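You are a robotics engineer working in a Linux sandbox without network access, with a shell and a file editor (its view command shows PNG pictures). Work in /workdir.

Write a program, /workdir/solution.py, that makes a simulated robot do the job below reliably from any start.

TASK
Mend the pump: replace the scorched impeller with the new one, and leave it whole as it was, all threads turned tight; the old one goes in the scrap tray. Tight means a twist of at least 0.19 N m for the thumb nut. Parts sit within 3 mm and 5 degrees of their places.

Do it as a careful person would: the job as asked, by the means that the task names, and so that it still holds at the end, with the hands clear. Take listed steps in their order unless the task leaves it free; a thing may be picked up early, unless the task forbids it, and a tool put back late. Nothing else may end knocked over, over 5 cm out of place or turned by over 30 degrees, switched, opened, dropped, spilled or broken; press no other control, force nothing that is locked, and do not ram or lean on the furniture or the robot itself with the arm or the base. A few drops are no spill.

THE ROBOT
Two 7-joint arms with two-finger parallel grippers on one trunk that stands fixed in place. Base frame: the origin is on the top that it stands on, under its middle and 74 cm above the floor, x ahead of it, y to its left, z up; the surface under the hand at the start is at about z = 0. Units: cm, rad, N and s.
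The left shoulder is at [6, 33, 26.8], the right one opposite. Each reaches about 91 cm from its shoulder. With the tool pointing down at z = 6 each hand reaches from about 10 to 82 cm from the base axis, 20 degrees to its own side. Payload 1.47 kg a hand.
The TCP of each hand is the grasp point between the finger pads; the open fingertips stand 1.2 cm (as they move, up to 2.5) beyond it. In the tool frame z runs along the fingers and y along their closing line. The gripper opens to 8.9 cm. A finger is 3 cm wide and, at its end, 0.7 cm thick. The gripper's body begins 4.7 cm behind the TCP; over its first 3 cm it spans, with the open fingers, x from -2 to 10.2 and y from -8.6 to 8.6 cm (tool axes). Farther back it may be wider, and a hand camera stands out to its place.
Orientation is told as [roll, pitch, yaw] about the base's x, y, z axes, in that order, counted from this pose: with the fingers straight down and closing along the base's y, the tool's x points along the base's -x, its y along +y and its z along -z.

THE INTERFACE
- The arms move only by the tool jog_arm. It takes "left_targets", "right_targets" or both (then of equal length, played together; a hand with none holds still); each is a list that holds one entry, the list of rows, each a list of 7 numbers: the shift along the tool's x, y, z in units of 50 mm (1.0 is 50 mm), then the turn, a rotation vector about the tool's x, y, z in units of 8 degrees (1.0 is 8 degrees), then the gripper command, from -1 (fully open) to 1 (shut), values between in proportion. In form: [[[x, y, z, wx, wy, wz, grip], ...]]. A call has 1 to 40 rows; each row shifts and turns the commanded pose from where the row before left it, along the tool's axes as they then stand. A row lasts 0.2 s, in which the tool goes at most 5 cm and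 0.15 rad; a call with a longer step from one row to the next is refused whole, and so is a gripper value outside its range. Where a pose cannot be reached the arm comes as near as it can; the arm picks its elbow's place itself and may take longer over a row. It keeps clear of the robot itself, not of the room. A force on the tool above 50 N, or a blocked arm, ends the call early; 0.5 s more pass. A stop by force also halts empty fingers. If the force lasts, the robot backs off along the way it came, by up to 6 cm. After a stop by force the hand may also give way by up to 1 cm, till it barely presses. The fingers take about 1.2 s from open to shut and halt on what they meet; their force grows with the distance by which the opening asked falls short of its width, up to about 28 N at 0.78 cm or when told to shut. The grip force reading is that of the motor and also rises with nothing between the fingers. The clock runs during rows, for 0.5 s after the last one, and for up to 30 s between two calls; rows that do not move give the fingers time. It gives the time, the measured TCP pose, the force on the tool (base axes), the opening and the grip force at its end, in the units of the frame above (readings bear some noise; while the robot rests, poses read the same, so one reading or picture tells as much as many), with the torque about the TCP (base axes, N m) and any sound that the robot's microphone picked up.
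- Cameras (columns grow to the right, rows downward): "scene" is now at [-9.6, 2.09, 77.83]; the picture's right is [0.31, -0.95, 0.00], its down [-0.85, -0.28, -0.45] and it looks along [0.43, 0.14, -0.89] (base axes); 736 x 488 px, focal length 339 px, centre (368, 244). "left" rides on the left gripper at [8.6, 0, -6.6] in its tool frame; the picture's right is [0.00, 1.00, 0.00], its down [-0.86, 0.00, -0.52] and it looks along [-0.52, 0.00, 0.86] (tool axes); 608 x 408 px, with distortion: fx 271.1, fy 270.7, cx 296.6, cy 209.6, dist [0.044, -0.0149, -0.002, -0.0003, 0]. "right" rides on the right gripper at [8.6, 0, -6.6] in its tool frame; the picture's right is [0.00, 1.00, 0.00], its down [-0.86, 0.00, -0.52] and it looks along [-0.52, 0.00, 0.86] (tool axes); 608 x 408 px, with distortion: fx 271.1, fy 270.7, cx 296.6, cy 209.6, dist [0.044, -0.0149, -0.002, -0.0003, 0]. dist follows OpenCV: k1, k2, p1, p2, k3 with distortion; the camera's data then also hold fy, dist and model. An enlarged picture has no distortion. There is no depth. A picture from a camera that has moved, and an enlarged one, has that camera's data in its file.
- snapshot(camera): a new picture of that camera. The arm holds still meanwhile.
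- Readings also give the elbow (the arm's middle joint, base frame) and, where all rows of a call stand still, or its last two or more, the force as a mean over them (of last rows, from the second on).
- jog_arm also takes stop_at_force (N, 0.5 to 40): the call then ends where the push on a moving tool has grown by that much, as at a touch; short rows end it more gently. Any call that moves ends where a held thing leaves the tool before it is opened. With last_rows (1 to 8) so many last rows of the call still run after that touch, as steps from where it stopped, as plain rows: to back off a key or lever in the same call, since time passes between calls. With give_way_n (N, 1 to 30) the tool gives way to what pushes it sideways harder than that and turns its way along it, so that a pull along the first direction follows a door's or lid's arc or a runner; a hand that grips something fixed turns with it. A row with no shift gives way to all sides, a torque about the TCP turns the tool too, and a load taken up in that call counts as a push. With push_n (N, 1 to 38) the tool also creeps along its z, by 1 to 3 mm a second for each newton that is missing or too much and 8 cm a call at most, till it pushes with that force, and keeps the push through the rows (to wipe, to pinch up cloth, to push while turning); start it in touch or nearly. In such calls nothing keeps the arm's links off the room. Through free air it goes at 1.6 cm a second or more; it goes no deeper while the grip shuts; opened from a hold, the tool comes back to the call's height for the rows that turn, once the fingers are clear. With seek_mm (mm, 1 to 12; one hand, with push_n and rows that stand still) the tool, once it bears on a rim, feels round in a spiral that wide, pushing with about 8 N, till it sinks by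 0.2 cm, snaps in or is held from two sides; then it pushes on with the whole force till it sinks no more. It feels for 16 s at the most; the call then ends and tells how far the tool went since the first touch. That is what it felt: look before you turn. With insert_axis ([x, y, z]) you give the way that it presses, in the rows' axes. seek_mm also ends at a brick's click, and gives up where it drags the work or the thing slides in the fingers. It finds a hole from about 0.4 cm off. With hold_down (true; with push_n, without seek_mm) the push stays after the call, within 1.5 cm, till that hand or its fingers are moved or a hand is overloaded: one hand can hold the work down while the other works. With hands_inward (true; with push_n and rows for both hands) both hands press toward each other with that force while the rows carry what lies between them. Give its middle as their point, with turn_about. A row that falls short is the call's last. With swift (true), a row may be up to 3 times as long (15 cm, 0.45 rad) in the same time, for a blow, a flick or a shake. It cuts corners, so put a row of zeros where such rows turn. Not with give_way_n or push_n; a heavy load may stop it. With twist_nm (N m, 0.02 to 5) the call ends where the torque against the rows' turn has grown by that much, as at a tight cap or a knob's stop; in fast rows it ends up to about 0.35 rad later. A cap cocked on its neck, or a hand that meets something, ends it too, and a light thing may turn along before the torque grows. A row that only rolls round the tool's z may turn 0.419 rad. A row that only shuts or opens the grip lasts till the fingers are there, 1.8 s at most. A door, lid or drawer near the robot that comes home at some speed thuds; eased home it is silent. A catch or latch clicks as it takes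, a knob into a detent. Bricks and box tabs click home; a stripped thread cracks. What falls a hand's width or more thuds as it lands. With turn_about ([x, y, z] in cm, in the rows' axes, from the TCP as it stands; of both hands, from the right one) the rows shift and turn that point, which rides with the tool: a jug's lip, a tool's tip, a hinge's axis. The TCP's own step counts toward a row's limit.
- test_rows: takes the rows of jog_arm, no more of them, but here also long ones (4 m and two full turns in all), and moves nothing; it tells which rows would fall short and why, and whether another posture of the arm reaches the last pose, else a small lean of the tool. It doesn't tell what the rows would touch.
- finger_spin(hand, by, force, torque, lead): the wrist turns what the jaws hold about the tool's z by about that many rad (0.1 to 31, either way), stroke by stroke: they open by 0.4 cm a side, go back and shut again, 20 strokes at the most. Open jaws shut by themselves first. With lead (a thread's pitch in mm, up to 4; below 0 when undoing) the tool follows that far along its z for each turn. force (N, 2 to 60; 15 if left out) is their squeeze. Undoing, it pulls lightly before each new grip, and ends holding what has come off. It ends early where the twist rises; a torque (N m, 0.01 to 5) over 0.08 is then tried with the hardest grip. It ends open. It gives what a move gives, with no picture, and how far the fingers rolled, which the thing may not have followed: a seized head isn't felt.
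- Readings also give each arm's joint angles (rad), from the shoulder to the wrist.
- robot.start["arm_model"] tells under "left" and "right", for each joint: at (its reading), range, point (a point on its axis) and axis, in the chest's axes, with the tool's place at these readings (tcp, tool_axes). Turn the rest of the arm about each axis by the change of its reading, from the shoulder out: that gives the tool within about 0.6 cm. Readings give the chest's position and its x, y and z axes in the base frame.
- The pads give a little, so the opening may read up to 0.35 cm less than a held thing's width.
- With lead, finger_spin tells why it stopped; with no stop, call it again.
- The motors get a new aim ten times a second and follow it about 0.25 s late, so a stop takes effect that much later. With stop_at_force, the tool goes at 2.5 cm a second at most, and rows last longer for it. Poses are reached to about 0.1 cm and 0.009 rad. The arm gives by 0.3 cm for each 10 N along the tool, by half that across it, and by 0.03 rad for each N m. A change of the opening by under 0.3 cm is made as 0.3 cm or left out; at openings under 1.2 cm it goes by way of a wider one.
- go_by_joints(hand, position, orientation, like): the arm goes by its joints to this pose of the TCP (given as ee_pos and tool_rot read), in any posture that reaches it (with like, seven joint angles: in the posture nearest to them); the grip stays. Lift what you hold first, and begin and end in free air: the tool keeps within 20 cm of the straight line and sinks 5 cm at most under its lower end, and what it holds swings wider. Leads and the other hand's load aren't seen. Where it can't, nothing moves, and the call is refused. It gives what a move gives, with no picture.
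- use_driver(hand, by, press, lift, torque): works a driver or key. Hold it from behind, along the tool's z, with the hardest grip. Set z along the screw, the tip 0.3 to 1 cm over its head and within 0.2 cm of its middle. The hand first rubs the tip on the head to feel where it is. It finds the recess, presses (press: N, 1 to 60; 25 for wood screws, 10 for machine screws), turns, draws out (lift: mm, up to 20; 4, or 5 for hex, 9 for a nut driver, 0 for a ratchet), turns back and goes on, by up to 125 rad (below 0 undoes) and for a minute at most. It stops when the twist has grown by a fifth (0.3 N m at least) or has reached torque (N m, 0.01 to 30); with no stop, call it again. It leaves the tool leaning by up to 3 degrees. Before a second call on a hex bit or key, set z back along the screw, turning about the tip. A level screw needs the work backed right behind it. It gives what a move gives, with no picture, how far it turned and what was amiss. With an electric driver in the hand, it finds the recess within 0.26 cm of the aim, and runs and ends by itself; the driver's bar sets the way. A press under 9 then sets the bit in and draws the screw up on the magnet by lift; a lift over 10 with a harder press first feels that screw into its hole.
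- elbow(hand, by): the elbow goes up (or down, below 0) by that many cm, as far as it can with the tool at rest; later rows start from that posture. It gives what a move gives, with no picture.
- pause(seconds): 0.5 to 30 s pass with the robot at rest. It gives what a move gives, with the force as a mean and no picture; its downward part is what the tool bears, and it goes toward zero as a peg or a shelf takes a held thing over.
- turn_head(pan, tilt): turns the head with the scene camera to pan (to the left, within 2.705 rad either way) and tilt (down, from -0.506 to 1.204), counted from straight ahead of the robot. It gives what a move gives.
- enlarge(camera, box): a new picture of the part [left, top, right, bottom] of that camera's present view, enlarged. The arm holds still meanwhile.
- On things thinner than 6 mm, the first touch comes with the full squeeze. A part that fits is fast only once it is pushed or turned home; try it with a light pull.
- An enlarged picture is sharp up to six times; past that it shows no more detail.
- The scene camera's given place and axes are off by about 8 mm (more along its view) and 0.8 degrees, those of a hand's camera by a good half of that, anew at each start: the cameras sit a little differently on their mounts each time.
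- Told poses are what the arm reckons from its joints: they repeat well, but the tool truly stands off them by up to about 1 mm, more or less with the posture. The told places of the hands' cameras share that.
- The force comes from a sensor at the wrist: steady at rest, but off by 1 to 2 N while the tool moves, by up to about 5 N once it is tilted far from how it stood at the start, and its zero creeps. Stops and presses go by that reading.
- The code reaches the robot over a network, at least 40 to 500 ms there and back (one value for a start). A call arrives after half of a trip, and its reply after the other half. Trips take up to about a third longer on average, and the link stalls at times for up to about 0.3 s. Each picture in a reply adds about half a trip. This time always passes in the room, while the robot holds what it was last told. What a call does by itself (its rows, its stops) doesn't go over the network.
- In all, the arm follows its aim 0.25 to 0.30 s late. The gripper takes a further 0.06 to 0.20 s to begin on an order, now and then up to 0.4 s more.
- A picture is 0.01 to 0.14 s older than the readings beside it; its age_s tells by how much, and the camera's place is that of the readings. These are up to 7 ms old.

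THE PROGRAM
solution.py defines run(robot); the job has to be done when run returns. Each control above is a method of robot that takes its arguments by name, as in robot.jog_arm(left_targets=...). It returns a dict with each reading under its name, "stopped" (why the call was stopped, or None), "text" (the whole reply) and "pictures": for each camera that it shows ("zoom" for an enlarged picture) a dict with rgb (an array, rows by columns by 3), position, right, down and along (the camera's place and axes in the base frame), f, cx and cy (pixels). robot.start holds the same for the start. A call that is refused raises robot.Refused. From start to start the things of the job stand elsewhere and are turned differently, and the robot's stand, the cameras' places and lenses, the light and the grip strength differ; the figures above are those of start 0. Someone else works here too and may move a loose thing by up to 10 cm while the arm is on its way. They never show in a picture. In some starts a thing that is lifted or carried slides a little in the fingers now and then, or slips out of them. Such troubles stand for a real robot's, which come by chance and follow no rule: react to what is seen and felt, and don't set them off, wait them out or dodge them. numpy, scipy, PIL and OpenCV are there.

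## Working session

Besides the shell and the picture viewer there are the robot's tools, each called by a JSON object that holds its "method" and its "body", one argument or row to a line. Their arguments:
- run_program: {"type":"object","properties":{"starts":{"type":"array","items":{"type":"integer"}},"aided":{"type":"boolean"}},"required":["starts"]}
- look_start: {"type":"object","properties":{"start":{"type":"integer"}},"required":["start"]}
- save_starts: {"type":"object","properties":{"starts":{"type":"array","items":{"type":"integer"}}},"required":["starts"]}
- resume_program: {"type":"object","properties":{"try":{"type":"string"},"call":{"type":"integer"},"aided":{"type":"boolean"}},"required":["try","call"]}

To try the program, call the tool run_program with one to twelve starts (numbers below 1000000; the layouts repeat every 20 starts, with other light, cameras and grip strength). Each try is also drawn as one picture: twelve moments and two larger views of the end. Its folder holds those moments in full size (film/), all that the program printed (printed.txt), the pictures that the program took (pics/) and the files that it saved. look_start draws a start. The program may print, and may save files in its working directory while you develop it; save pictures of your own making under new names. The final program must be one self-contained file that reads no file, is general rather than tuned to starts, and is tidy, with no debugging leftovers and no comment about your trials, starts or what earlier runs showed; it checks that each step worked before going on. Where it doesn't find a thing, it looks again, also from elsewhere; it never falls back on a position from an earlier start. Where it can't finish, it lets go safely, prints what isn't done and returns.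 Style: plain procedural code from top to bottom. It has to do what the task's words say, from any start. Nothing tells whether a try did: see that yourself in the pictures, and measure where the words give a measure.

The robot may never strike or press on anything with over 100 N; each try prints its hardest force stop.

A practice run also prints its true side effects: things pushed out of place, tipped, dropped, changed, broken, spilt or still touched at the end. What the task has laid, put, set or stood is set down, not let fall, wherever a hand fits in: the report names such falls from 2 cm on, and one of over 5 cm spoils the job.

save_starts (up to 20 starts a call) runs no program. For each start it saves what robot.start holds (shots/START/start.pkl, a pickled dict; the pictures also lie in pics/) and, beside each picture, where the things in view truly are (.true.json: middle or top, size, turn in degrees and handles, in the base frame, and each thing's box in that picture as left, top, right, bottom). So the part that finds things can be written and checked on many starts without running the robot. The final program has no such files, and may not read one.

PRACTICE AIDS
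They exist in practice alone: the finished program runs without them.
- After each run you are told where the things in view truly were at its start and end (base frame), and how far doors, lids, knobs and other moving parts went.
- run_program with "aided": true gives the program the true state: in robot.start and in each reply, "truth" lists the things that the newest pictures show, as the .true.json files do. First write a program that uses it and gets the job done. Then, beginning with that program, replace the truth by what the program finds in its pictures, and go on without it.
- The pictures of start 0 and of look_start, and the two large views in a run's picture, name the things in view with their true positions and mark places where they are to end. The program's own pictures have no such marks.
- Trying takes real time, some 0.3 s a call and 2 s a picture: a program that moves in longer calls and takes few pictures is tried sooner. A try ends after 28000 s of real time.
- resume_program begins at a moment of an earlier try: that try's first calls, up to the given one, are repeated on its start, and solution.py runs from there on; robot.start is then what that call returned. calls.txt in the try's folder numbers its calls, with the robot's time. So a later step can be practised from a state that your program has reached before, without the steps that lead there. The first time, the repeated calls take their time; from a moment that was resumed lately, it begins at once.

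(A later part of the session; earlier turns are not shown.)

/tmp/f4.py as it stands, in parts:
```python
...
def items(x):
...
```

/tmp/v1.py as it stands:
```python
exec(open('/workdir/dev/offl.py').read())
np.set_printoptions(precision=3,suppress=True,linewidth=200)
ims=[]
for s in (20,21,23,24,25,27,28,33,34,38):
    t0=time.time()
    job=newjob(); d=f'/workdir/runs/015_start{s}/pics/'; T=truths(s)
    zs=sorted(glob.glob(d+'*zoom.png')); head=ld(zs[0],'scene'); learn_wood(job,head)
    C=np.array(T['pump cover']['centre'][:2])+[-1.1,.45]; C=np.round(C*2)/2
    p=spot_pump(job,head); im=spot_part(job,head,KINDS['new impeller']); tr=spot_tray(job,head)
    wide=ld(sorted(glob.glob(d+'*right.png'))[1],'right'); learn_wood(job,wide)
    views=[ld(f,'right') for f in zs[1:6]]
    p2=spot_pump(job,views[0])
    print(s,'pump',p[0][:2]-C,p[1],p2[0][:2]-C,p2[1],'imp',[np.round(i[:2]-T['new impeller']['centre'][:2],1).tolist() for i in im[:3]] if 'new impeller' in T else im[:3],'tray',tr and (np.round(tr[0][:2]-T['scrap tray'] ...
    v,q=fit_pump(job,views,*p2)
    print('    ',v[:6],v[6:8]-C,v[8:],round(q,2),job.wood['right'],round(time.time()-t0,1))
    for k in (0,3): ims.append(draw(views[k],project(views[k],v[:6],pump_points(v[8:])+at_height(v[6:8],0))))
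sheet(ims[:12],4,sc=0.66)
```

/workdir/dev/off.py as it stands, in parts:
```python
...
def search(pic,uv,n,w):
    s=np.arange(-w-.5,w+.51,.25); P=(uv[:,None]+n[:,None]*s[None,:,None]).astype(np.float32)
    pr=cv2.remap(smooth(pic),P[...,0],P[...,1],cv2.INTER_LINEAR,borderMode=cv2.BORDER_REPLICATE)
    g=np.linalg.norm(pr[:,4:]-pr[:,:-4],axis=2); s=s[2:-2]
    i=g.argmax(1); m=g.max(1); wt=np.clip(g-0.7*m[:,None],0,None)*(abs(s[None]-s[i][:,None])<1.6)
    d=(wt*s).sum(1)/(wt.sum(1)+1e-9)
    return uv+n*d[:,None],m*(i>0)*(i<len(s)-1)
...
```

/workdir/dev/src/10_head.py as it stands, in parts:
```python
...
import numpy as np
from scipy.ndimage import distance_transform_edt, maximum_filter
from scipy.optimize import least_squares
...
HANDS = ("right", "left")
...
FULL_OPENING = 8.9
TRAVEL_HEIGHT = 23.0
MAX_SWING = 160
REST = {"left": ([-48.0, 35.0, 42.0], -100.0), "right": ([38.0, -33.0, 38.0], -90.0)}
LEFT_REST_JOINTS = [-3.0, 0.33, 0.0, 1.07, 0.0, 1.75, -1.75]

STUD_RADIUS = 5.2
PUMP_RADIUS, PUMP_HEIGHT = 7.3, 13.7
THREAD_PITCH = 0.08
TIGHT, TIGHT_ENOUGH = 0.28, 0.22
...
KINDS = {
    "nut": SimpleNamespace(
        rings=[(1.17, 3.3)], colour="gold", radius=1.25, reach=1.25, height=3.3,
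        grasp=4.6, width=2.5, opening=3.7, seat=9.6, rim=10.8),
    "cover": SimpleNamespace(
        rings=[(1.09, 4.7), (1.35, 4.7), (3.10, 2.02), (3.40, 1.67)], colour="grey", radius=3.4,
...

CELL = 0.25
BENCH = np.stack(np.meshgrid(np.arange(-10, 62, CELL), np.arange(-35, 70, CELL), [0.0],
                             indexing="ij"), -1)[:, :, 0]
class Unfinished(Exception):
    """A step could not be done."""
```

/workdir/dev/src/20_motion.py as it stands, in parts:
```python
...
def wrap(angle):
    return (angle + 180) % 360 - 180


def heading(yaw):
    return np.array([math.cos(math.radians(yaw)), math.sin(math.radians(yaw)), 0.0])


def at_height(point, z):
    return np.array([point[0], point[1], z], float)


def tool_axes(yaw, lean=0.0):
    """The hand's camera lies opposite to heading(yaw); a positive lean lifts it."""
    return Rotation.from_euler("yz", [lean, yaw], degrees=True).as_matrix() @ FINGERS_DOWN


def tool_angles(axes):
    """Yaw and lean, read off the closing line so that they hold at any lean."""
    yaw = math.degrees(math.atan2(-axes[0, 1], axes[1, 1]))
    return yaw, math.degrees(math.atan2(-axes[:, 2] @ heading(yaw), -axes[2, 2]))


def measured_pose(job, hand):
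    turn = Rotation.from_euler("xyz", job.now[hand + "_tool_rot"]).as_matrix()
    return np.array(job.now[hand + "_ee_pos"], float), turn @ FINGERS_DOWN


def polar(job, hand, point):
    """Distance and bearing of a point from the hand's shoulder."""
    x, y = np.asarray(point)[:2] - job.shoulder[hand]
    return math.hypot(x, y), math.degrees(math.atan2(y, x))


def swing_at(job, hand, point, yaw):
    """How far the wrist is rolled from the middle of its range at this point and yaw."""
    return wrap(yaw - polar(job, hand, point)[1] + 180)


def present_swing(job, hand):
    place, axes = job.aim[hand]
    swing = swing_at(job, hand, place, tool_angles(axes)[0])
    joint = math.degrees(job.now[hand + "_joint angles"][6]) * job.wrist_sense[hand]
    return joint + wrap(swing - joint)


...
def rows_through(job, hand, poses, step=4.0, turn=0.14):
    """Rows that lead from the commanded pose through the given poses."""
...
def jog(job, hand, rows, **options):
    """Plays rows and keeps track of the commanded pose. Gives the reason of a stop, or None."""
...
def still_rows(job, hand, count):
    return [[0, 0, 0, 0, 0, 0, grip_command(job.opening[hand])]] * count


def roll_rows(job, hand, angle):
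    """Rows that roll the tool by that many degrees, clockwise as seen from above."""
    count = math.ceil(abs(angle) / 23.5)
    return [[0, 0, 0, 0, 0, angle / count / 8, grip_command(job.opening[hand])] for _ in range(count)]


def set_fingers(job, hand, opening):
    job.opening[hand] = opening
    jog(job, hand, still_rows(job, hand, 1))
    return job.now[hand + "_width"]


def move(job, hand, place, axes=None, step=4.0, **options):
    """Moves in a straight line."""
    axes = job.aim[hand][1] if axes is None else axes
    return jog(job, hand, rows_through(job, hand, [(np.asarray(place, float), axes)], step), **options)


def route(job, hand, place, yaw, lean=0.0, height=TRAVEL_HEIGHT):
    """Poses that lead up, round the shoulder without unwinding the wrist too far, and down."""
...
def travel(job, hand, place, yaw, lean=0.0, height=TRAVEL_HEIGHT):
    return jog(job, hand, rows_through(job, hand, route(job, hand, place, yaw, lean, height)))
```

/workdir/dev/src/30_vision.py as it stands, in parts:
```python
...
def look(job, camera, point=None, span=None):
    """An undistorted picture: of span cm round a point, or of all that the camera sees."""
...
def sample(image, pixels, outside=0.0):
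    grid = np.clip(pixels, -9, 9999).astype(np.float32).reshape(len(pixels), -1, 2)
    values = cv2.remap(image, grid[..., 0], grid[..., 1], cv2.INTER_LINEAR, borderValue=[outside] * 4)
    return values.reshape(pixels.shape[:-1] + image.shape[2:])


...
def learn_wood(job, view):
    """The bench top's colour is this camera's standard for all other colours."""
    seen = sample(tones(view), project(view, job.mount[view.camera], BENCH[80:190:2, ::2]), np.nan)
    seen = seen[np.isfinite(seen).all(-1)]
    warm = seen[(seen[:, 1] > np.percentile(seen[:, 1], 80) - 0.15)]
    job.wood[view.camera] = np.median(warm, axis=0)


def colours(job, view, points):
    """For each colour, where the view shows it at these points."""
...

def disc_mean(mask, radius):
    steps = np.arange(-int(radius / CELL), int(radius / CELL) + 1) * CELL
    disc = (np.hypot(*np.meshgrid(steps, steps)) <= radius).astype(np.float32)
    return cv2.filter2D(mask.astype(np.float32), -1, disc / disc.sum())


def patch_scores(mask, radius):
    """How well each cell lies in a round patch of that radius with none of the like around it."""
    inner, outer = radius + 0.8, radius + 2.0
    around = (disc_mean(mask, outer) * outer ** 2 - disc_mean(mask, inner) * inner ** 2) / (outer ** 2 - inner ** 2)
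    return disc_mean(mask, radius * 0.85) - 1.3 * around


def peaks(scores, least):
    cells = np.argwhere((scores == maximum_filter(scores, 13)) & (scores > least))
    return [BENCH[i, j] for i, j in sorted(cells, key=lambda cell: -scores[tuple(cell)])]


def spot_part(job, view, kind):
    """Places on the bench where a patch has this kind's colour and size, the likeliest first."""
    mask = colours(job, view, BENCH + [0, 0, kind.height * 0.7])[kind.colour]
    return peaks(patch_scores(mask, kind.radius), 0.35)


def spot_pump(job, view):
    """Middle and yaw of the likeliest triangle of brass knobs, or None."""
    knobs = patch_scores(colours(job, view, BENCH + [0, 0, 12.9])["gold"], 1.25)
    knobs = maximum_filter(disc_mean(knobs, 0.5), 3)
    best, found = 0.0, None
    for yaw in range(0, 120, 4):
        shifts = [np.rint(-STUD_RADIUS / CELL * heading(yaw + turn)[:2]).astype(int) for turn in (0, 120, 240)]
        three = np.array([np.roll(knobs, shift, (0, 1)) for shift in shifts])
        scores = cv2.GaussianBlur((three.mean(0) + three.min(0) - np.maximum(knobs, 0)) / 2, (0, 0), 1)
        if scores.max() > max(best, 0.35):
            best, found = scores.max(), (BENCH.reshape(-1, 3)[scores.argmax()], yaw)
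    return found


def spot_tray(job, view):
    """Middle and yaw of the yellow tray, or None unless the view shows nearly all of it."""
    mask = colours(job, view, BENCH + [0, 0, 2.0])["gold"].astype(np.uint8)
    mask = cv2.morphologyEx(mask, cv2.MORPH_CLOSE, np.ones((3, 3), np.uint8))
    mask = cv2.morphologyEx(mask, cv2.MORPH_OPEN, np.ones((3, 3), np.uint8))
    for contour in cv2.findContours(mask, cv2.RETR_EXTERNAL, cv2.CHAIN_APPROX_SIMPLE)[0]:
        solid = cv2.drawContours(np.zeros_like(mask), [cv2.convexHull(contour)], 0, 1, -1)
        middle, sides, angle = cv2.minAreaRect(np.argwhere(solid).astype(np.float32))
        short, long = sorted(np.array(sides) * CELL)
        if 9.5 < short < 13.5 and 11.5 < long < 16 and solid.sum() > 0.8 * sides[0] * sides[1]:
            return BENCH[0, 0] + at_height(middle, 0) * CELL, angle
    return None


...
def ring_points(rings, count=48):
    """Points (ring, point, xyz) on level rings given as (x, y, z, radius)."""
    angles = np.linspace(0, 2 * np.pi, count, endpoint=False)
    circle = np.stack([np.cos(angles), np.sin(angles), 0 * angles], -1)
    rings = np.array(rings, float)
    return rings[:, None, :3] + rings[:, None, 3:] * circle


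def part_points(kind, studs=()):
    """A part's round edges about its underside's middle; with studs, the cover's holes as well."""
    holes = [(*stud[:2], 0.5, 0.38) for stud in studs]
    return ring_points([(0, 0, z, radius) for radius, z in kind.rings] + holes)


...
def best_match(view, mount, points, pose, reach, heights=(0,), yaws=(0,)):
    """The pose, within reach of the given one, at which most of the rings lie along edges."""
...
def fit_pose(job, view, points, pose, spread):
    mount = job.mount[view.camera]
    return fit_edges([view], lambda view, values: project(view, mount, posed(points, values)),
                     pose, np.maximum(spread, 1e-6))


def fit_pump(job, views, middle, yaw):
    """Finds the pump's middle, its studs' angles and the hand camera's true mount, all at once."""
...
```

```bash
cd /workdir/dev/src; python - <<'E'
p='30_vision.py'; s=open(p).read()
s=s.replace('''def peaks(scores, least):
    cells = np.argwhere((scores == maximum_filter(scores, 13)) & (scores > least))
    return [BENCH[i, j] for i, j in sorted(cells, key=lambda cell: -scores[tuple(cell)])]


def spot_part(job, view, kind):
    """Places on the bench where a patch has this kind's colour and size, the likeliest first."""
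    mask = colours(job, view, BENCH + [0, 0, kind.height * 0.7])[kind.colour]
    return peaks(patch_scores(mask, kind.radius), 0.35)
''','''def spot_part(job, view, kind):
    """Places on the bench where a patch has this kind's colour and size, the likeliest first."""
    seen = colours(job, view, BENCH + [0, 0, kind.height * 0.7])
    scores = patch_scores(seen[kind.colour], kind.radius)
    scores *= np.minimum(3 * disc_mean(seen["wood"], kind.radius + 2), 1)
    scores = cv2.GaussianBlur(scores, (0, 0), 1.5)
    cells = np.argwhere((scores == maximum_filter(scores, 13)) & (scores > 0.35))
    return [BENCH[i, j] for i, j in sorted(cells, key=lambda cell: -scores[tuple(cell)])]
''')
s=s.replace('''    mask = cv2.morphologyEx(mask, cv2.MORPH_CLOSE, np.ones((3, 3), np.uint8))
    mask = cv2.morphologyEx(mask, cv2.MORPH_OPEN, np.ones((3, 3), np.uint8))
    for contour in cv2.findContours(mask, cv2.RETR_EXTERNAL, cv2.CHAIN_APPROX_SIMPLE)[0]:
        solid = cv2.drawContours(np.zeros_like(mask), [cv2.convexHull(contour)], 0, 1, -1)
        middle, sides, angle = cv2.minAreaRect(np.argwhere(solid).astype(np.float32))
        short, long = sorted(np.array(sides) * CELL)
        if 9.5 < short < 13.5 and 11.5 < long < 16 and solid.sum() > 0.8 * sides[0] * sides[1]:
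''','''    mask = binary_opening(binary_fill_holes(binary_closing(mask, disc(0.4))), disc(1.6))
    patches, count = label(mask)
    for index in range(1, count + 1):
        cells = np.argwhere(patches == index).astype(np.float32)
        middle, sides, angle = cv2.minAreaRect(cells)
        short, long = sorted(np.array(sides) * CELL)
        if 9.5 < short < 13.5 and 11.5 < long < 16 and len(cells) > 0.75 * sides[0] * sides[1]:
''').replace('["gold"].astype(np.uint8)','["gold"]')
s=s.replace('''def disc_mean(mask, radius):
    steps = np.arange(-int(radius / CELL), int(radius / CELL) + 1) * CELL
    disc = (np.hypot(*np.meshgrid(steps, steps)) <= radius).astype(np.float32)
    return cv2.filter2D(mask.astype(np.float32), -1, disc / disc.sum())
''','''def disc(radius):
    steps = np.arange(-int(radius / CELL), int(radius / CELL) + 1) * CELL
    return np.hypot(*np.meshgrid(steps, steps)) <= radius


def disc_mean(mask, radius):
    return cv2.filter2D(mask.astype(np.float32), -1, disc(radius) / disc(radius).sum())


def colour_share(job, view, colour, middle, radius):
    """How much of a level disc shows that colour."""
    points = ring_points([(*middle, radius * share) for share in (0.4, 0.7, 1.0)], 24)
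    return colours(job, view, points)[colour].mean()
''')
open(p,'w').write(s)
p='10_head.py'; s=open(p).read()
s=s.replace('from scipy.ndimage import distance_transform_edt, maximum_filter','from scipy.ndimage import (binary_closing, binary_fill_holes, binary_opening,\n                           distance_transform_edt, label, maximum_filter)')
s=s.replace('THREAD_PITCH = 0.08','TRAY_RADIUS, TRAY_HEIGHT, TRAY_FLOOR = 8.0, 2.5, 0.4\nTHREAD_PITCH, THREAD_START = 0.08, 10.2')
s=s.replace('''LEFT_REST_JOINTS''','''LOOKOUTS = [("right", [26.0, -8.0, 33.0]), ("right", [24.0, 16.0, 33.0]),
            ("left", [28.0, 46.0, 36.0]), ("left", [32.0, 26.0, 36.0])]
LEFT_REST_JOINTS''')
open(p,'w').write(s)
E
cat > 40_room.py <<'E'
# ---------------------------------------------------------------- room on the bench

def apart(points, middle):
    return np.linalg.norm((np.asarray(points) - middle)[..., :2], axis=-1)


def obstacles(job, ignore=None):
    """(middle, radius, height) of the known things, but for the one ignored."""
    things = [job.pump, job.tray] + [part for part in job.parts if part.where == "bench"]
    return [(thing.place, thing.kind.reach, thing.kind.height)
            for thing in things if thing is not ignore and thing.place is not None]


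def add_to_map(job, view):
    """Whatever isn't bare bench or a known thing counts as tall; job.room is the distance from it."""
    job.bare |= colours(job, view, BENCH)["wood"]
    for middle, radius, _ in obstacles(job):
        job.bare |= apart(BENCH, middle) < radius + 1.5
    bare = disc_mean(job.bare, 0.8) > 0.5
    job.room = ((distance_transform_edt(bare) - distance_transform_edt(~bare)) * CELL).astype(np.float32)


def survey(job, camera):
    """A wide view, which also goes into the map."""
    view = look(job, camera, np.array([24.0, 14.0, 0.0]), 75) if camera == "scene" else look(job, camera)
    if camera not in job.wood:
        learn_wood(job, view)
    add_to_map(job, view)
    return view


def hand_points(opening):
    half = opening / 2
    corners = [(1.5, half, 2.5), (1.5, half + 1.2, 2.5), (2, half + 2.5, -0.5),
               (2, 0, -4.7), (2, 4.3, -4.7), (2, 8.6, -4.7), (4, 0, -7.7), (4, 5, -7.7)]
    body = [(x * a, y * b, z) for x, y, z in corners for a in (1, -1) for b in (1, -1)]
    return np.array(body + [(x, y, -4.7) for x in (6, 10.2) for y in (-3, 3)])


def clearance(job, place, axes, opening, ignore):
    """The least sideways gap between the hand at this pose and the things around it."""
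    points = place + hand_points(opening) @ axes.T
    gaps = list(sample(job.room, (points - BENCH[0, 0])[:, 1::-1] / CELL))
    for middle, radius, height in obstacles(job, ignore):
        gaps += list(apart(points[points[:, 2] < height + 0.5], middle) - radius)
    return min(gaps)


def grasp_place(kind, base, axes):
    """The TCP's place to hold a part that stands on base; the pads bear 1.5 cm beyond the TCP."""
    return base + [0, 0, kind.grasp - 1.5] - 1.5 * axes[:, 2]


def choose_yaw(job, hand, kind, stations, lean=0.0):
    """A yaw at which the hand has room and reach to hold this kind of part at every station,
    or None. A station is (base, thing to ignore, turn added to the yaw)."""
    distance, bearing = polar(job, hand, stations[0][0])
    options = []
    for swing in range(-150, 151, 15):
        yaw = swing + bearing - 180
        poses = [(base, ignore, tool_axes(yaw + turn, lean)) for base, ignore, turn in stations
                 if abs(swing_at(job, hand, base, yaw + turn)) <= MAX_SWING]
        if len(poses) == len(stations) and distance < 73 + lean / 3:
            gap = min(clearance(job, grasp_place(kind, base, axes), axes, kind.opening, ignore)
                      for base, ignore, axes in poses)
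            options.append((min(gap, 3) - abs(swing - present_swing(job, hand)) / 400, yaw))
    for merit, yaw in sorted(options, reverse=True):
        if merit > -2.5 and all(
                can_reach(job, hand, route(job, hand, grasp_place(kind, base, tool_axes(yaw, lean)), yaw + turn, lean))
                for base, _, turn in stations):
            return yaw
    return None


def free_spots(job, part, hands):
    """Places where the part may be set down and these hands can get at it, the best first."""
    bare = disc_mean(colours(job, survey(job, "scene"), BENCH)["wood"], 0.5) > 0.5
    gap = distance_transform_edt(np.pad(bare, 1))[1:-1, 1:-1] * CELL
    for middle, radius, _ in obstacles(job, part):
        gap = np.minimum(gap, apart(BENCH, middle) - radius)
    gap -= part.kind.reach
    headroom = np.minimum(job.room, apart(BENCH, job.pump.place) - PUMP_RADIUS)
    merit = 3 * np.minimum(gap, 4) + np.minimum(headroom, 8) - apart(BENCH, job.pump.place) / 8
    usable = (gap > 1) & (BENCH[..., 0] > 8) & (BENCH[..., 0] < 45)
    for hand in hands:
        usable &= np.abs(apart(BENCH, at_height(job.shoulder[hand], 0)) - 43) < 19
    spots = []
    while usable.any() and len(spots) < 8:
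        spots.append(BENCH[usable][merit[usable].argmax()])
        usable &= apart(BENCH, spots[-1]) > 4
    return spots


def rest(job, hand):
    """Moves an arm out of the other's way. The left one turns its shoulder off the bench, too."""
    place, yaw = REST[hand]
    if np.linalg.norm(job.aim[hand][0] - place) > 2:
        travel(job, hand, place, yaw, height=place[2] if hand == "left" else TRAVEL_HEIGHT)
        if hand == "left":
            call(job, "go_by_joints", hand=hand, position=job.now["left_ee_pos"],
                 orientation=job.now["left_tool_rot"], like=LEFT_REST_JOINTS)
            job.aim[hand] = measured_pose(job, hand)


def make_way_for(job, hand):
    rest(job, "left" if hand == "right" else "right")


def views_around(job):
    """Wide views from one place after another, for as long as the caller goes on looking."""
    yield survey(job, "scene")
    for hand, place in LOOKOUTS:
        make_way_for(job, hand)
        for swing in (140, -140):
            poses = route(job, hand, place, swing + polar(job, hand, place)[1] - 180)
            if can_reach(job, hand, poses):
                jog(job, hand, rows_through(job, hand, poses))
                yield survey(job, hand)
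    for hand in HANDS:
        rest(job, hand)
    yield survey(job, "scene")


E
cat > 50_parts.py <<'E'
# ---------------------------------------------------------------- finding, taking and setting down

def outline_of(job, part):
    studs = [nut.home - job.pump.place for nut in job.nuts] if part is job.cover else ()
    return part_points(part.kind, studs)


def sight(job, hand, part, base, reach):
    """Looks for the part standing within reach of base. Gives its pose, or None."""
    kind, points = part.kind, outline_of(job, part)
    view = look(job, hand, base + [0, 0, kind.height * 0.7], 2 * (kind.reach + reach) + 2)
    keyed = part is job.cover
    pose = best_match(view, job.mount[hand], points[:len(kind.rings)], np.array([*base, part.yaw]), reach)
    if keyed:
        pose = best_match(view, job.mount[hand], points[-3:], pose, 0.1, yaws=np.arange(-58, 58.1, 1.0))
    pose, share = fit_pose(job, view, points, pose, [0.5, 0.5, 0, 3 * keyed])
    colour = colour_share(job, view, kind.colour, pose[:3] + [0, 0, kind.height], kind.radius * 0.7)
    trace("sight", part.name, pose, share, colour)
    return pose if share > 0.4 and (keyed or colour > 0.4) else None


def likely_places(job, part):
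    if part.place is not None:
        yield part.place
    for view in views_around(job):
        others = obstacles(job, part)
        places = [place for place in spot_part(job, view, part.kind)
                  if all(apart(place, middle) > 0.8 * radius for middle, radius, _ in others)]
        yield from places[:2]


def approach(job, part, base, wanted):
    """A hand, yaw and lean to take a part off the bench, if possible with the wanted hand upright."""
    other = "left" if wanted == "right" else "right"
    for hand, leans in ((wanted, (0, 12, 24)), (other, (0, 12, 24))):
        if polar(job, hand, base)[0] > 80:
            continue
        make_way_for(job, hand)
        job.opening[hand] = part.kind.opening + (2 if hand == "left" else 0)
        for lean in leans:
            stations = [(base, part, 0)]
            if part is job.cover and hand == "right" and not lean:
                stations.append((part.home, job.pump, -part.yaw))
            yaw = choose_yaw(job, hand, part.kind, stations, lean)
            if yaw is not None:
                return hand, yaw, lean
    return None


def locate(job, part, wanted):
    """Brings a hand close over a part on the bench and notes its exact place. Gives that hand."""
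    for guess in likely_places(job, part):
        way = approach(job, part, guess, wanted)
        if way is None:
            continue
        hand, yaw, lean = way
        travel(job, hand, at_height(guess, TRAVEL_HEIGHT), yaw)
        pose = sight(job, hand, part, guess, 2.5)
        if pose is None:
            continue
        part.place, part.yaw = pose[:3], pose[3]
        if apart(pose[:3], guess) > 0.5:
            hand, yaw, lean = approach(job, part, part.place, wanted) or way
        axes = tool_axes(yaw, lean)
        travel(job, hand, grasp_place(part.kind, part.place, axes) + [0, 0, 6], yaw, lean)
        pose = sight(job, hand, part, part.place, 1.2)
        if pose is not None:
            part.place, part.yaw = pose[:3], pose[3]
            return hand
    raise Unfinished(f"the {part.name} was not found where a hand can reach it")


def holds(job, hand, part):
    return abs(job.now[hand + "_width"] - part.kind.width) < 0.6 and job.now[hand + "_finger_force"] > 8


def close_on(job, hand, part):
    """Goes down round the part and grips it; notes how it sits in the hand."""
    axes = job.aim[hand][1]
    place = grasp_place(part.kind, part.place, axes)
    if not move(job, hand, place, step=1, stop_at_force=5):
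        set_fingers(job, hand, 0)
    if not holds(job, hand, part):
        let_go(job, hand, part)
        return False
    place, axes = measured_pose(job, hand)
    part.offset = axes.T @ (part.place - place) * [1, 0, 1]
    part.turn = part.yaw - tool_angles(axes)[0]
    job.held = hand, part
    return True


def let_go(job, hand, part):
    """Opens the fingers and lifts them clear of the part."""
    set_fingers(job, hand, part.kind.opening)
    move(job, hand, job.aim[hand][0] + [0, 0, 6], step=2)
    job.held = None


def still_holds(job, hand, part):
    """If the part has slipped out, it is next sought on the bench under the hand."""
    if holds(job, hand, part):
        return True
    print(f"The {part.name} has slipped out of the hand.")
    part.where, part.place = "bench", at_height(job.aim[hand][0], 0)
    let_go(job, hand, part)
    return False


def take_from_bench(job, part, wanted):
    """Ends with the part in the wanted hand, held upright; one that lies awkwardly is moved first."""
    for _ in range(8):
        hand = locate(job, part, wanted)
        if not close_on(job, hand, part):
            continue
        move(job, hand, job.aim[hand][0] + [0, 0, 3], step=1.5)
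        if not still_holds(job, hand, part):
            continue
        if hand == wanted and abs(tool_angles(job.aim[hand][1])[1]) < 3:
            return
        set_aside(job, hand, part, {hand, wanted})
    raise Unfinished(f"the {part.name} could not be picked up")


def set_down(job, hand, part, base, yaw, lean):
    """Lowers the held part till it touches, and lets go. False if it slipped or met something."""
    place = base - tool_axes(yaw, lean) @ part.offset
    travel(job, hand, place + [0, 0, 6], yaw, lean)
    if not still_holds(job, hand, part):
        return False
    blocked = move(job, hand, place + [0, 0, 1.3], step=1, stop_at_force=5)
    if not still_holds(job, hand, part):
        return False
    if blocked:
        move(job, hand, place + [0, 0, 8])
        return False
    move(job, hand, place - [0, 0, 0.6], step=0.1, stop_at_force=2)
    part.where, part.place, part.yaw = "bench", base, wrap(yaw + part.turn)
    let_go(job, hand, part)
    return True


def set_aside(job, hand, part, hands):
    """Sets the held part on a free spot that these hands can reach, and sees that it is there."""
    lean = tool_angles(job.aim[hand][1])[1]
    for spot in free_spots(job, part, hands):
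        yaw = choose_yaw(job, hand, part.kind, [(spot, part, 0)], lean)
        if yaw is not None and set_down(job, hand, part, spot, yaw, lean):
            pose = sight(job, hand, part, spot, 1.2)
            if pose is not None:
                part.place, part.yaw = pose[:3], pose[3]
                return
        if job.held is None:
            locate(job, part, hand)
            return
    raise Unfinished(f"there is no room to set the {part.name} down")


E
cat > 60_pump.py <<'E'
# ---------------------------------------------------------------- work on the pump

def find_pump(job):
    """Finds the pump, then measures it and the right hand's camera from several sides."""
    rest(job, "left")
    for view in views_around(job):
        found = spot_pump(job, view)
        if found is None:
            continue
        make_way_for(job, "right")
        travel(job, "right", at_height(found[0], 33), -90, height=33)
        close = spot_pump(job, survey(job, "right"))
        if close is None:
            continue
        middle, views = close[0], []
        for shift, yaw in (([0, 0, 27], -90), ([0, -6.5, 20], -90), ([5, 0, 19], -90),
                           ([0, 0, 18.5], -170), ([0, 0, 18.5], -255)):
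            travel(job, "right", middle + shift, yaw, height=18.5)
            views.append(look(job, "right", middle + [0, 0, 12], 20 if shift[2] > 25 else 14))
        values, share = fit_pump(job, views, *close)
        trace("pump", values, share)
        if share > 0.5:
            break
    else:
        raise Unfinished("the pump was not found")
    job.mount["right"] = values[:6]
    job.pump.place = at_height(values[6:8], 0)
    if view.camera == "scene":
        job.mount["scene"][:3] += view.axes.T @ (job.pump.place - found[0])
    for part in job.parts:
        part.home = at_height(job.pump.place, part.kind.seat)
    for nut, angle in zip(job.nuts, values[8:]):
        nut.home = nut.home + STUD_RADIUS * heading(angle)
    for part in job.parts:
        part.place = part.home if part.where == "pump" else None
    for view in views:
        add_to_map(job, view)
    view = survey(job, "scene")
    job.tray.place, job.tray.yaw = spot_tray(job, view) or (None, 0)
    job.new.place = next(iter(spot_part(job, view, job.new.kind)), None)
    add_to_map(job, view)


def hover_over_home(job, part, yaw=None):
    if yaw is None:
        yaw = choose_yaw(job, "right", part.kind, [(part.home, job.pump, 0)])
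    if yaw is None or travel(job, "right", part.home + [0, 0, part.kind.grasp + 6], yaw, height=20):
        raise Unfinished(f"the {part.name}'s place on the pump is out of reach")


def is_home(job, part):
    """Seen at a slant from over its place, a part that sits too high seems shifted."""
    part.yaw = 0.0
    pose = sight(job, "right", part, part.home, 0.8)
    return pose is not None and apart(pose[:3], part.home) < 0.2 and abs(pose[3]) < 4


def lift_off(job, part):
    """Draws the held part up off its shaft or studs."""
    top = at_height(job.aim["right"][0], part.kind.rim + part.kind.grasp + 1.2)
    for _ in range(3):
        if not move(job, "right", top, step=0.4, stop_at_force=12):
            return True
        ease_sideways(job)
    return False


def force(job):
    return np.array(job.now["right_wrist_force"], float)


def ease_sideways(job):
    """Shifts the hand by as much as the side force bends the arm."""
    move(job, "right", job.aim["right"][0] + np.clip(0.015 * at_height(force(job), 0), -0.15, 0.15))


def take_from_pump(job, part):
    make_way_for(job, "right")
    job.opening["right"] = part.kind.opening
    for _ in range(5):
        hover_over_home(job, part)
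        if not is_home(job, part):
            break
        part.where, part.place = "pump", part.home
        if close_on(job, "right", part):
            if not lift_off(job, part):
                raise Unfinished(f"the {part.name} is stuck in the pump")
            part.where = "bench"
            if still_holds(job, "right", part):
                return
    if part.where == "pump":
        raise Unfinished(f"the {part.name} could not be taken off the pump")
    take_from_bench(job, part, "right")


def remove(job, part):
    take_from_pump(job, part)
    set_aside(job, "right", part, ["right"])


def measure_hold(job, part):
    """Sees how far the part has slid down in the fingers, and how the cover is turned in them."""
    place, axes = measured_pose(job, "right")
    yaw = tool_angles(axes)[0]
    base, points = place + axes @ part.offset, outline_of(job, part)
    view = look(job, "right", base + [0, 0, part.kind.height * 0.6], 2 * part.kind.reach + 3)
    pose = best_match(view, job.mount["right"], points, np.array([*base, yaw + part.turn]), 0.01,
                      heights=np.arange(-1.2, 0.41, 0.04))
    keyed = part is job.cover
    pose, share = fit_pose(job, view, points, pose, [0.05 * keyed, 0.05 * keyed, 0.3, 3 * keyed])
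    trace("hold", part.name, axes.T @ (pose[:3] - base), wrap(pose[3] - yaw - part.turn), share)
    if share > 0.3:
        part.offset, part.turn = axes.T @ (pose[:3] - place), pose[3] - yaw
    return share > 0.3


def held_base(job, part):
    place, axes = measured_pose(job, "right")
    return place + axes @ part.offset


def aim_held(job, part, base, axes):
    """Brings the held part's underside to base, correcting by the measured pose."""
    move(job, "right", base - axes @ part.offset, axes, step=0.5)
    for _ in range(2):
        error = at_height(base - held_base(job, part), 0)
        if np.linalg.norm(error) > 0.035:
            move(job, "right", job.aim["right"][0] + error)


def slide_on(job, part, yaw, depth):
    """Lowers the held part over its shaft or studs down to that height, feeling for the way in."""
    kind = part.kind
    travel(job, "right", at_height(part.home, kind.rim + kind.grasp + 3), yaw, height=20.5)
    if not still_holds(job, "right", part) or not measure_hold(job, part):
        return False
    axes = tool_axes(-part.turn if part is job.cover else yaw)
    for x, y in FEEL_AROUND:
        aim_held(job, part, at_height(part.home, kind.rim + 0.4) + axes @ [x, y, 0], axes)
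        for _ in range(4):
            drop = held_base(job, part)[2] - depth + 0.4
            move(job, "right", job.aim["right"][0] - [0, 0, drop], step=0.1, stop_at_force=3)
            height = held_base(job, part)[2]
            trace("slide", part.name, (x, y), held_base(job, part) - part.home, height - depth, force(job))
            if height < depth + 0.25:
                return True
            if height > kind.rim - 0.5 or not holds(job, "right", part):
                break
            ease_sideways(job)
        if not still_holds(job, "right", part):
            return False
    move(job, "right", job.aim["right"][0] + [0, 0, kind.rim + 2 - height], step=0.5)
    return False


def refit(job, part):
    """Puts the new impeller, the bush or the cover into its place on the pump."""
    for _ in range(5):
        take_from_bench(job, part, "right")
        if part is job.cover:
            yaw = -part.turn
        else:
            yaw = choose_yaw(job, "right", part.kind, [(part.home, job.pump, 0)])
        if yaw is not None and slide_on(job, part, yaw, part.kind.seat):
            let_go(job, "right", part)
        elif job.held:
            set_aside(job, "right", part, ["right"])
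            continue
        hover_over_home(job, part, yaw)
        if is_home(job, part):
            part.where, part.place = "pump", part.home
            return
    raise Unfinished(f"the {part.name} would not go into its place")


# ---------------------------------------------------------------- the thumb nuts

def stroke_range(job, nut):
    """The least yaw and the width of the widest arc through which the hand can turn this nut."""
    if nut.arc is None:
        job.opening["right"] = job.opening["right"] and nut.kind.opening
        place = nut.home + [0, 0, nut.kind.grasp]
        first = polar(job, "right", place)[1] - 180 - MAX_SWING
        yaws = [yaw for yaw in first + np.arange(0, 2 * MAX_SWING + 1, 20)
                if clearance(job, place, tool_axes(yaw), nut.kind.opening, job.pump) > -1
                and can_reach(job, "right", route(job, "right", place, yaw))]
        arc = max(np.split(yaws, np.flatnonzero(np.diff(yaws) > 21) + 1), key=len)
        if len(arc) < 4:
            raise Unfinished(f"the hand has no room to turn the {nut.name}")
        nut.arc = arc[0], arc[-1] - arc[0]
        trace("arc", nut.name, nut.arc)
    return nut.arc


def regrip(job, nut, back, height):
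    """Lets go of the nut, rolls back by that angle and grips again at that height."""
    job.opening["right"] = nut.kind.opening
    place, axes = job.aim["right"]
    upright = at_height(nut.home, height), tool_axes(tool_angles(axes)[0])
    jog(job, "right", still_rows(job, "right", 1) + rows_through(job, "right", [upright]) + roll_rows(job, "right", back))
    unloaded = force(job)[2], job.now["right_torque"][2]
    set_fingers(job, "right", 0)
    if not holds(job, "right", nut):
        raise Unfinished(f"the {nut.name} is not between the fingers")
    return unloaded


def is_on_thread(job, unloaded):
    """Tries the held nut with a light pull."""
    place, axes = job.aim["right"]
    pull = rows_through(job, "right", [(place + [0, 0, 0.35], axes)], step=0.2)
    jog(job, "right", pull + still_rows(job, "right", 2))
    trace("pull", force(job), unloaded)
    if force(job)[2] - unloaded > -2.5:
        return False
    move(job, "right", place)
    return True


def undo_nut(job, nut):
    make_way_for(job, "right")
    job.opening["right"] = nut.kind.opening
    least, width = stroke_range(job, nut)
    hover_over_home(job, nut, least)
    unloaded = force(job)[2]
    if not close_on(job, "right", nut):
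        raise Unfinished(f"the {nut.name} could not be gripped")
    for turned in np.arange(width, 14 * 360, width):
        jog(job, "right", roll_rows(job, "right", -width))
        if not is_on_thread(job, unloaded) and lift_off(job, nut):
            break
        rise = min(THREAD_PITCH * turned / 360, THREAD_START - nut.kind.seat)
        back = present_swing(job, "right") - swing_at(job, "right", nut.home, least)
        unloaded = regrip(job, nut, back, nut.kind.seat + nut.kind.grasp + rise)[0]
    else:
        raise Unfinished(f"the {nut.name} does not come off")
    trace("undone", nut.name, turned / 360)
    nut.where, nut.offset = "bench", np.array([0, 0, nut.kind.grasp])
    if still_holds(job, "right", nut):
        set_aside(job, "right", nut, ["right"])
    else:
        locate(job, nut, "right")


def run_nut_down(job, nut):
    """Starts the nut on its stud and turns it till it bears on the cover."""
    least, width = stroke_range(job, nut)
    for _ in range(5):
        take_from_bench(job, nut, "right")
        if slide_on(job, nut, least + width, THREAD_START):
            break
        if job.held:
            set_aside(job, "right", nut, ["right"])
    else:
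        raise Unfinished(f"the {nut.name} would not go onto its stud")
    nut.where, nut.place = "pump", nut.home
    move(job, "right", job.aim["right"][0] - [0, 0, 0.1])
    for turned in np.arange(width, 12 * 360, width):
        if jog(job, "right", roll_rows(job, "right", width), twist_nm=0.08):
            break
        rise = max(THREAD_START - nut.kind.seat - THREAD_PITCH * turned / 360, 0)
        regrip(job, nut, -width, nut.kind.seat + nut.kind.grasp + rise)
        trace("run", force(job), job.now["right_torque"])
    trace("run down", nut.name, turned / 360, job.now["stopped"])
    let_go(job, "right", nut)
    if not is_home(job, nut):
        raise Unfinished(f"the {nut.name} did not run down onto the cover")


def tighten_nut(job, nut):
    """Turns the nut in small steps till the wrist feels that it is tight."""
    least, width = stroke_range(job, nut)
    job.opening["right"] = nut.kind.opening
    for _ in range(4):
        hover_over_home(job, nut, least + width)
        unloaded, twists = job.now["right_torque"][2], [0.0, 0.0]
        if close_on(job, "right", nut):
            while twists[-1] < TIGHT and len(twists) < min(width, 100) / 3:
                jog(job, "right", roll_rows(job, "right", 3) + still_rows(job, "right", 1))
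                twists.append(job.now["right_torque"][2] - unloaded)
            let_go(job, "right", nut)
        trace("twists", np.array(twists))
        if twists[-1] >= TIGHT or sorted(twists)[-2] >= TIGHT_ENOUGH:
            print(f"The {nut.name} is tight at {max(twists):.2f} N m.")
            return
    raise Unfinished(f"the {nut.name} does not get tight")


# ---------------------------------------------------------------- the scrap tray

def find_tray(job):
    for view in views_around(job):
        found = spot_tray(job, view)
        if found is not None:
            job.tray.place, job.tray.yaw = found
            add_to_map(job, view)
            return
    raise Unfinished("the scrap tray was not found")


def way_into_tray(job, hand):
    """A place on the tray's floor, with a yaw and a lean, that this hand can reach; or None."""
    corners = [job.tray.place + 2.2 * heading(job.tray.yaw + turn) for turn in (45, 135, 225, 315)]
    handiest = min(corners, key=lambda corner: abs(polar(job, hand, corner)[0] - 45))
    for base, lean in ((job.tray.place, 0), (handiest, 0), (handiest, 15)):
        base = at_height(base, TRAY_FLOOR)
        yaw = choose_yaw(job, hand, job.old.kind, [(base, job.tray, 0)], lean)
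        if yaw is not None:
            return base, yaw, lean
    return None


def scrap(job, part):
    """Lays the old impeller in the tray; what the right hand can't reach, the left one takes over."""
    if job.tray.place is None:
        find_tray(job)
    take_from_pump(job, part)
    for _ in range(6):
        if job.held is None:
            take_from_bench(job, part, "right" if polar(job, "right", job.tray.place)[0] < 60 else "left")
        hand = job.held[0]
        way = way_into_tray(job, hand)
        if way is None:
            set_aside(job, hand, part, HANDS)
            take_from_bench(job, part, "left" if hand == "right" else "right")
            continue
        base, yaw, lean = way
        travel(job, hand, at_height(base, TRAVEL_HEIGHT), yaw, lean)
        view = survey(job, hand)
        trace("tray", hand, way, colour_share(job, view, "gold", base, 2.5))
        if colour_share(job, view, "gold", base, 2.5) < 0.8:
            find_tray(job)
            make_way_for(job, hand)
        elif still_holds(job, hand, part):
            set_down(job, hand, part, base, yaw, lean)
        if job.held is None and lies_in_tray(job, hand, part):
            part.where = "tray"
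            return
    raise Unfinished("the old impeller could not be laid in the tray")


def lies_in_tray(job, hand, part):
    move(job, hand, at_height(job.aim[hand][0], TRAVEL_HEIGHT))
    view = survey(job, hand)
    tray, places = spot_tray(job, view), spot_part(job, view, part.kind, ground="gold")
    trace("in tray", tray, places)
    return any(apart(place, (tray or [job.tray.place])[0]) < 5.5 for place in places)


E
cat > 70_run.py <<'E'
# ---------------------------------------------------------------- the job

def new_part(name, kind, where):
    """where: pump, bench or tray. offset and turn tell how a held part sits in the hand."""
    return SimpleNamespace(name=name, kind=KINDS[kind], where=where, place=None, yaw=0.0,
                           home=None, offset=None, turn=0.0, arc=None)


def new_job(robot):
    job = SimpleNamespace(
        robot=robot, now=dict(robot.start), held=None, wood={}, room=None,
        bare=np.zeros(BENCH.shape[:2], bool), mount={camera: np.zeros(6) for camera in (*HANDS, "scene")},
        pump=SimpleNamespace(place=None, kind=SimpleNamespace(reach=PUMP_RADIUS, height=PUMP_HEIGHT)),
        tray=SimpleNamespace(place=None, yaw=0.0, kind=SimpleNamespace(reach=TRAY_RADIUS, height=TRAY_HEIGHT)),
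        nuts=[new_part(f"{order} thumb nut", "nut", "pump") for order in ("first", "second", "third")],
        cover=new_part("cover", "cover", "pump"), bush=new_part("thrust bush", "bush", "pump"),
        old=new_part("old impeller", "old impeller", "pump"), new=new_part("new impeller", "new impeller", "bench"))
    job.parts = [*job.nuts, job.cover, job.bush, job.old, job.new]
    models = robot.start["arm_model"]
    job.first_pose = {hand: measured_pose(job, hand) for hand in HANDS}
    job.aim = dict(job.first_pose)
    job.opening = {hand: FULL_OPENING for hand in HANDS}
    job.shoulder = {hand: np.array(models[hand]["point"][0][:2], float) for hand in HANDS}
    job.wrist_sense = {hand: np.sign(models[hand]["axis"][6][2]) for hand in HANDS}
    return job


def check_pump(job):
    for part in (job.cover, *job.nuts):
        hover_over_home(job, part)
        if not is_home(job, part):
            raise Unfinished(f"the {part.name} does not sit in its place")


def clear_hands(job):
    """Sets down what a hand still holds and moves both arms away."""
    try:
        if job.held:
            hand, part = job.held
            if part.where == "bench" and holds(job, hand, part):
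                set_aside(job, hand, part, [hand])
            else:
                let_go(job, hand, part)
        for hand in HANDS:
            rest(job, hand)
    except (Unfinished, job.robot.Refused) as trouble:
        print(f"The hands could not be cleared: {trouble}.")


def list_steps(job):
    return [("find the pump", find_pump),
            *[(f"undo the {nut.name}", undo_nut, nut) for nut in job.nuts],
            *[(f"take off the {part.name}", remove, part) for part in (job.cover, job.bush)],
            ("lay the old impeller in the scrap tray", scrap, job.old),
            *[(f"fit the {part.name}", refit, part) for part in (job.new, job.bush, job.cover)],
            *[(f"run the {nut.name} down", run_nut_down, nut) for nut in job.nuts],
            *[(f"tighten the {nut.name}", tighten_nut, nut) for nut in job.nuts],
            ("check the closed pump", check_pump)]


def run(robot):
    job = new_job(robot)
    steps = list_steps(job)
    for index, (_, step, *parts) in enumerate(steps):
        try:
            step(job, *parts)
        except (Unfinished, robot.Refused) as trouble:
            print(f"Stopped: {trouble}. Not done: " + "; ".join(name for name, *_ in steps[index:]) + ".")
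            break
    else:
        print("The pump is mended and the old impeller lies in the scrap tray.")
    clear_hands(job)
E
python - <<'E'
p='10_head.py'; s=open(p).read()
s=s.replace('''
CELL = 0.25''','''
# Shifts along the tool's x and y at which a part that has landed on its shaft or stud is tried again.
FEEL_AROUND = [(0, 0), (0.12, 0), (-0.12, 0), (0, 0.12), (0, -0.12), (0.24, 0), (-0.24, 0),
               (0.14, 0.14), (-0.14, -0.14), (0.14, -0.14), (-0.14, 0.14)]

CELL = 0.25''')
open(p,'w').write(s)
p='30_vision.py'; s=open(p).read()
s=s.replace('def spot_part(job, view, kind):','def spot_part(job, view, kind, ground="wood"):').replace('disc_mean(seen["wood"], kind.radius + 2)','disc_mean(seen[ground], kind.radius + 2)')
open(p,'w').write(s)
p='20_motion.py'; s=open(p).read()
s=s.replace('''    axes = job.aim[hand][1] if axes is None else axes
    return jog(job, hand, rows_through(job, hand, [(np.asarray(place, float), axes)], step), **options)
''','''    start, place = job.aim[hand][0], np.asarray(place, float)
    axes = job.aim[hand][1] if axes is None else axes
    stopped = jog(job, hand, rows_through(job, hand, [(place, axes)], step), **options)
    if stopped and "row's line" in stopped:
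        way = (place - start) / np.linalg.norm(place - start)
        job.aim[hand] = start + way * (way @ (job.aim[hand][0] - start)), axes
    return stopped
''')
open(p,'w').write(s)
E
cat > ../tail.py <<'E'


# ---- development only
import builtins, pickle, re, traceback
np.set_printoptions(precision=2, suppress=True, linewidth=250)
_J = {}
def trace(*a):
    job = _J.get('job')
    with open('log.txt', 'a') as f:
        builtins.print(f"[{_J.get('n',0)} {job.now['time']:.0f}s]" if job else '', *[round(x, 2) if isinstance(x, float) else x for x in a], file=f)
def print(*a):
    trace('PRINT', *a)
    if not re.search('is tight at', a[0]): builtins.print(*[str(x)[:160] for x in a])
_call = call
def call(job, control, **k):
    _J['n'] = _J.get('n', 0) + 1
    r = _call(job, control, **k)
    if r.get('stopped') and not re.search('by as much as was asked|torque grew', r['stopped']): trace('STOP', r['stopped'][:200])
    for l in r.get('text', '').split('\n'):
        if re.search('sound|thud|crack|click|heard|short', l): trace('TEXT', l[:200])
    return r
_can = can_reach
def can_reach(*a):
    _J['t'] = _J.get('t', 0) + 1
    return _can(*a)
_new_job = new_job
def new_job(robot):
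    _J['job'] = _new_job(robot); return _J['job']
_list = list_steps
def list_steps(job):
    def w(i, name, f):
        def g(job, *p):
            trace('=====', i, name, 'tests', _J.get('t', 0))
            d = {k: v for k, v in vars(job).items() if k not in ('robot', 'now')}
            pickle.dump(d, open(f'state{i}.pkl', 'wb'))
            try: return f(job, *p)
            except (Unfinished, job.robot.Refused): raise
            except Exception: trace(traceback.format_exc()); raise
        return g
    return [(n, w(i, n, f), *p) for i, (n, f, *p) in enumerate(_list(job))]
E
cat > ../mkdev.sh <<'E'
#!/bin/sh
cd /workdir; cat dev/src/*.py dev/tail.py $1 > solution.py; python -c "import solution" && wc -l solution.py
E
chmod +x ../mkdev.sh; ../mkdev.sh; python -m pyflakes /workdir/solution.py 2>&1 | head; python /tmp/v1.py | grep pump
```

```text
1196 solution.py
python3.13: No module named pyflakes
20 pump [-0.25 -0.25] 116 [0.  0.5] 116 imp [[0.0, -0.4], [-17.2, -11.2], [20.5, -25.4]] tray (array([-0.2, -0.9]), 81)
21 pump [-0.5  -0.25] 116 [-0.25  0.  ] 116 imp [[-0.2, -0.1], [-8.4, -11.4], [37.3, -25.1]] tray (array([-0.5, -0.9]), 34)
23 pump [-0.75  1.  ] 116 [0. 0.] 116 imp [[0.2, 1.0], [0.7, -31.2], [30.4, -9.0]] tray (array([-0.5,  0.7]), 76)
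24 pump [-0.25 -1.25] 116 [0.5 0.5] 116 imp [[0.2, -1.0], [18.4, 1.0], [-16.3, -5.3]] tray None
25 pump [1.25 0.  ] 116 [0.25 1.  ] 116 imp [[1.8, -0.2], [-14.5, 32.6], [8.2, 9.6]] tray None
27 pump [-0.25 -0.5 ] 116 [0.  0.5] 116 imp [[-0.3, -1.0], [-13.3, -21.5], [23.2, -9.8]] tray (array([ 0.2, -0.3]), 6)
28 pump [0.  0.5] 116 [ 0.25 -0.25] 116 imp [[0.4, 0.9], [-2.1, 17.9], [-14.6, 1.4]] tray (array([0.1, 0.5]), 21)
33 pump [0.25 0.25] 116 [-0.25 -0.25] 116 imp [[-0.0, 0.1], [46.2, -20.4], [31.2, 59.6]] tray (array([-0.2,  0.9]), 26)
34 pump [-0.75 -1.  ] 116 [-0.25  0.  ] 116 imp [[-0.4, -1.2], [25.4, -7.8], [-25.2, 8.5]] tray (array([-0.5, -1.5]), 43)
38 pump [-0.5  -0.75] 116 [-0.25 -0.75] 116 imp [[-0.1, -0.8], [4.1, -13.2], [26.1, -39.0]] tray None
```

{"method": "run_program", "body": {
  "starts": [122]
}}

```text
start 122: the program ran to its end; ended at 376 s after 220 calls; force stops 0; side effects: none; picture: runs/019_start122/film.png
truly, at the start (base frame, cm): new impeller middle [18.8, -7.3, 1.8], turned -146.0 degrees; thrust bush middle [28.5, 8.0, 10.8], turned -90.0 degrees; pump cover middle [29.6, 7.5, 11.4], turned -90.0 degrees; thumb nut middle [33.7, 8.0, 11.3], turned -90.0 degrees; thumb nut middle [26.3, 12.7, 11.3], turned -90.0 degrees; thumb nut middle [25.5, 3.7, 11.3], turned -90.0 degrees; scrap top [29.0, 26.5, 0.4], turned -86.0 degrees; copper elbow middle [46.5, 55.0, 1.4], turned 130.0 degrees; pump leaflet middle [63.7, 11.9, 13.3], turned -94.0 degrees; masking tape middle [66.0, 47.0, 1.3], turned -65.0 degrees; scrap tray middle [29.0, 26.5, 1.3], turned -86.0 degrees
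truly, at the end (base frame, cm): new impeller middle [18.8, -7.3, 1.8], turned -146.0 degrees; thrust bush middle [28.5, 8.0, 10.8], turned -90.0 degrees; pump cover middle [44.2, -14.5, 2.4], turned -123.0 degrees; thumb nut middle [30.1, -7.2, 1.7], turned 47.0 degrees; thumb nut middle [15.5, 15.8, 1.7], turned -69.0 degrees; thumb nut middle [15.6, -0.2, 1.7], turned -13.0 degrees; scorched impeller middle [28.5, 8.0, 8.4], turned -90.0 degrees; scrap top [29.0, 26.5, 0.4], turned -86.0 degrees; tool box lid middle [65.4, -41.0, 16.7], turned to -0.0 degrees (shut 0.0, open 105.0); chiller plate middle [35.5, -46.4, 1.5], turned 0.0 degrees; chiller plate middle [35.5, -54.6, 1.5], turned 0.0 degrees; tool box middle [65.5, -41.0, 6.2], turned -88.0 degrees
truly, parts that move: tool box lid turns from 0 (shut) to 105 (open) degrees: -0 at the start, -0 to -0 on the way, -0 at the end
Stopped: the thrust bush could not be taken off the pump. Not done: take off the thrust bush; lay the old impeller in the scrap tray; fit the new impeller; fit
```

```bash
cd /workdir; d=$(ls -d runs/*_start122 | tail -1); grep -v -E '\] (pull|run \[)' $d/log.txt | cut -c1-200 | head -120
```

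```text
[0 0s] ===== 0 find the pump tests 0
[16 27s] pump [   0.52    0.37    0.19   -0.     -0.      0.01   28.43    7.97  115.14 -124.93    0.01] 0.72
[17 27s] ===== 1 undo the first thumb nut tests 0
[17 27s] arc first thumb nut (np.float64(-273.8789916239364), np.float64(320.0))
[53 114s] undone first thumb nut 6.22
[60 127s] sight first thumb nut [ 15.43  15.7   -0.   -96.86] 0.44 1.0
[60 127s] ===== 2 undo the second thumb nut tests 18
[60 127s] arc second thumb nut (np.float64(-277.9222238528381), np.float64(320.0))
[96 219s] undone second thumb nut 6.22
[103 231s] sight second thumb nut [ 15.54  -0.21   0.   -38.51] 0.5 1.0
[103 231s] ===== 3 undo the third thumb nut tests 36
[103 231s] arc third thumb nut (np.float64(-283.9960430307776), np.float64(320.0))
[140 323s] undone third thumb nut 6.22
[148 344s] sight third thumb nut [30.02 -7.17 -0.   30.98] 0.44 1.0
[148 344s] ===== 4 take off the cover tests 54
[150 346s] sight cover [28.39  8.01  9.   -0.07] 0.8 0.46
[160 366s] sight cover [ 43.41 -13.49   0.   -33.38] 0.74 0.46
[160 366s] ===== 5 take off the thrust bush tests 56
[162 370s] sight thrust bush [28.41  8.02 10.28 -0.  ] 0.43 0.11
[162 370s] PRINT Stopped: the thrust bush could not be taken off the pump. Not done: take off the thrust bush; lay the old impeller in the scrap tray; fit the new impeller; fit the thrust bush; fit th
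```

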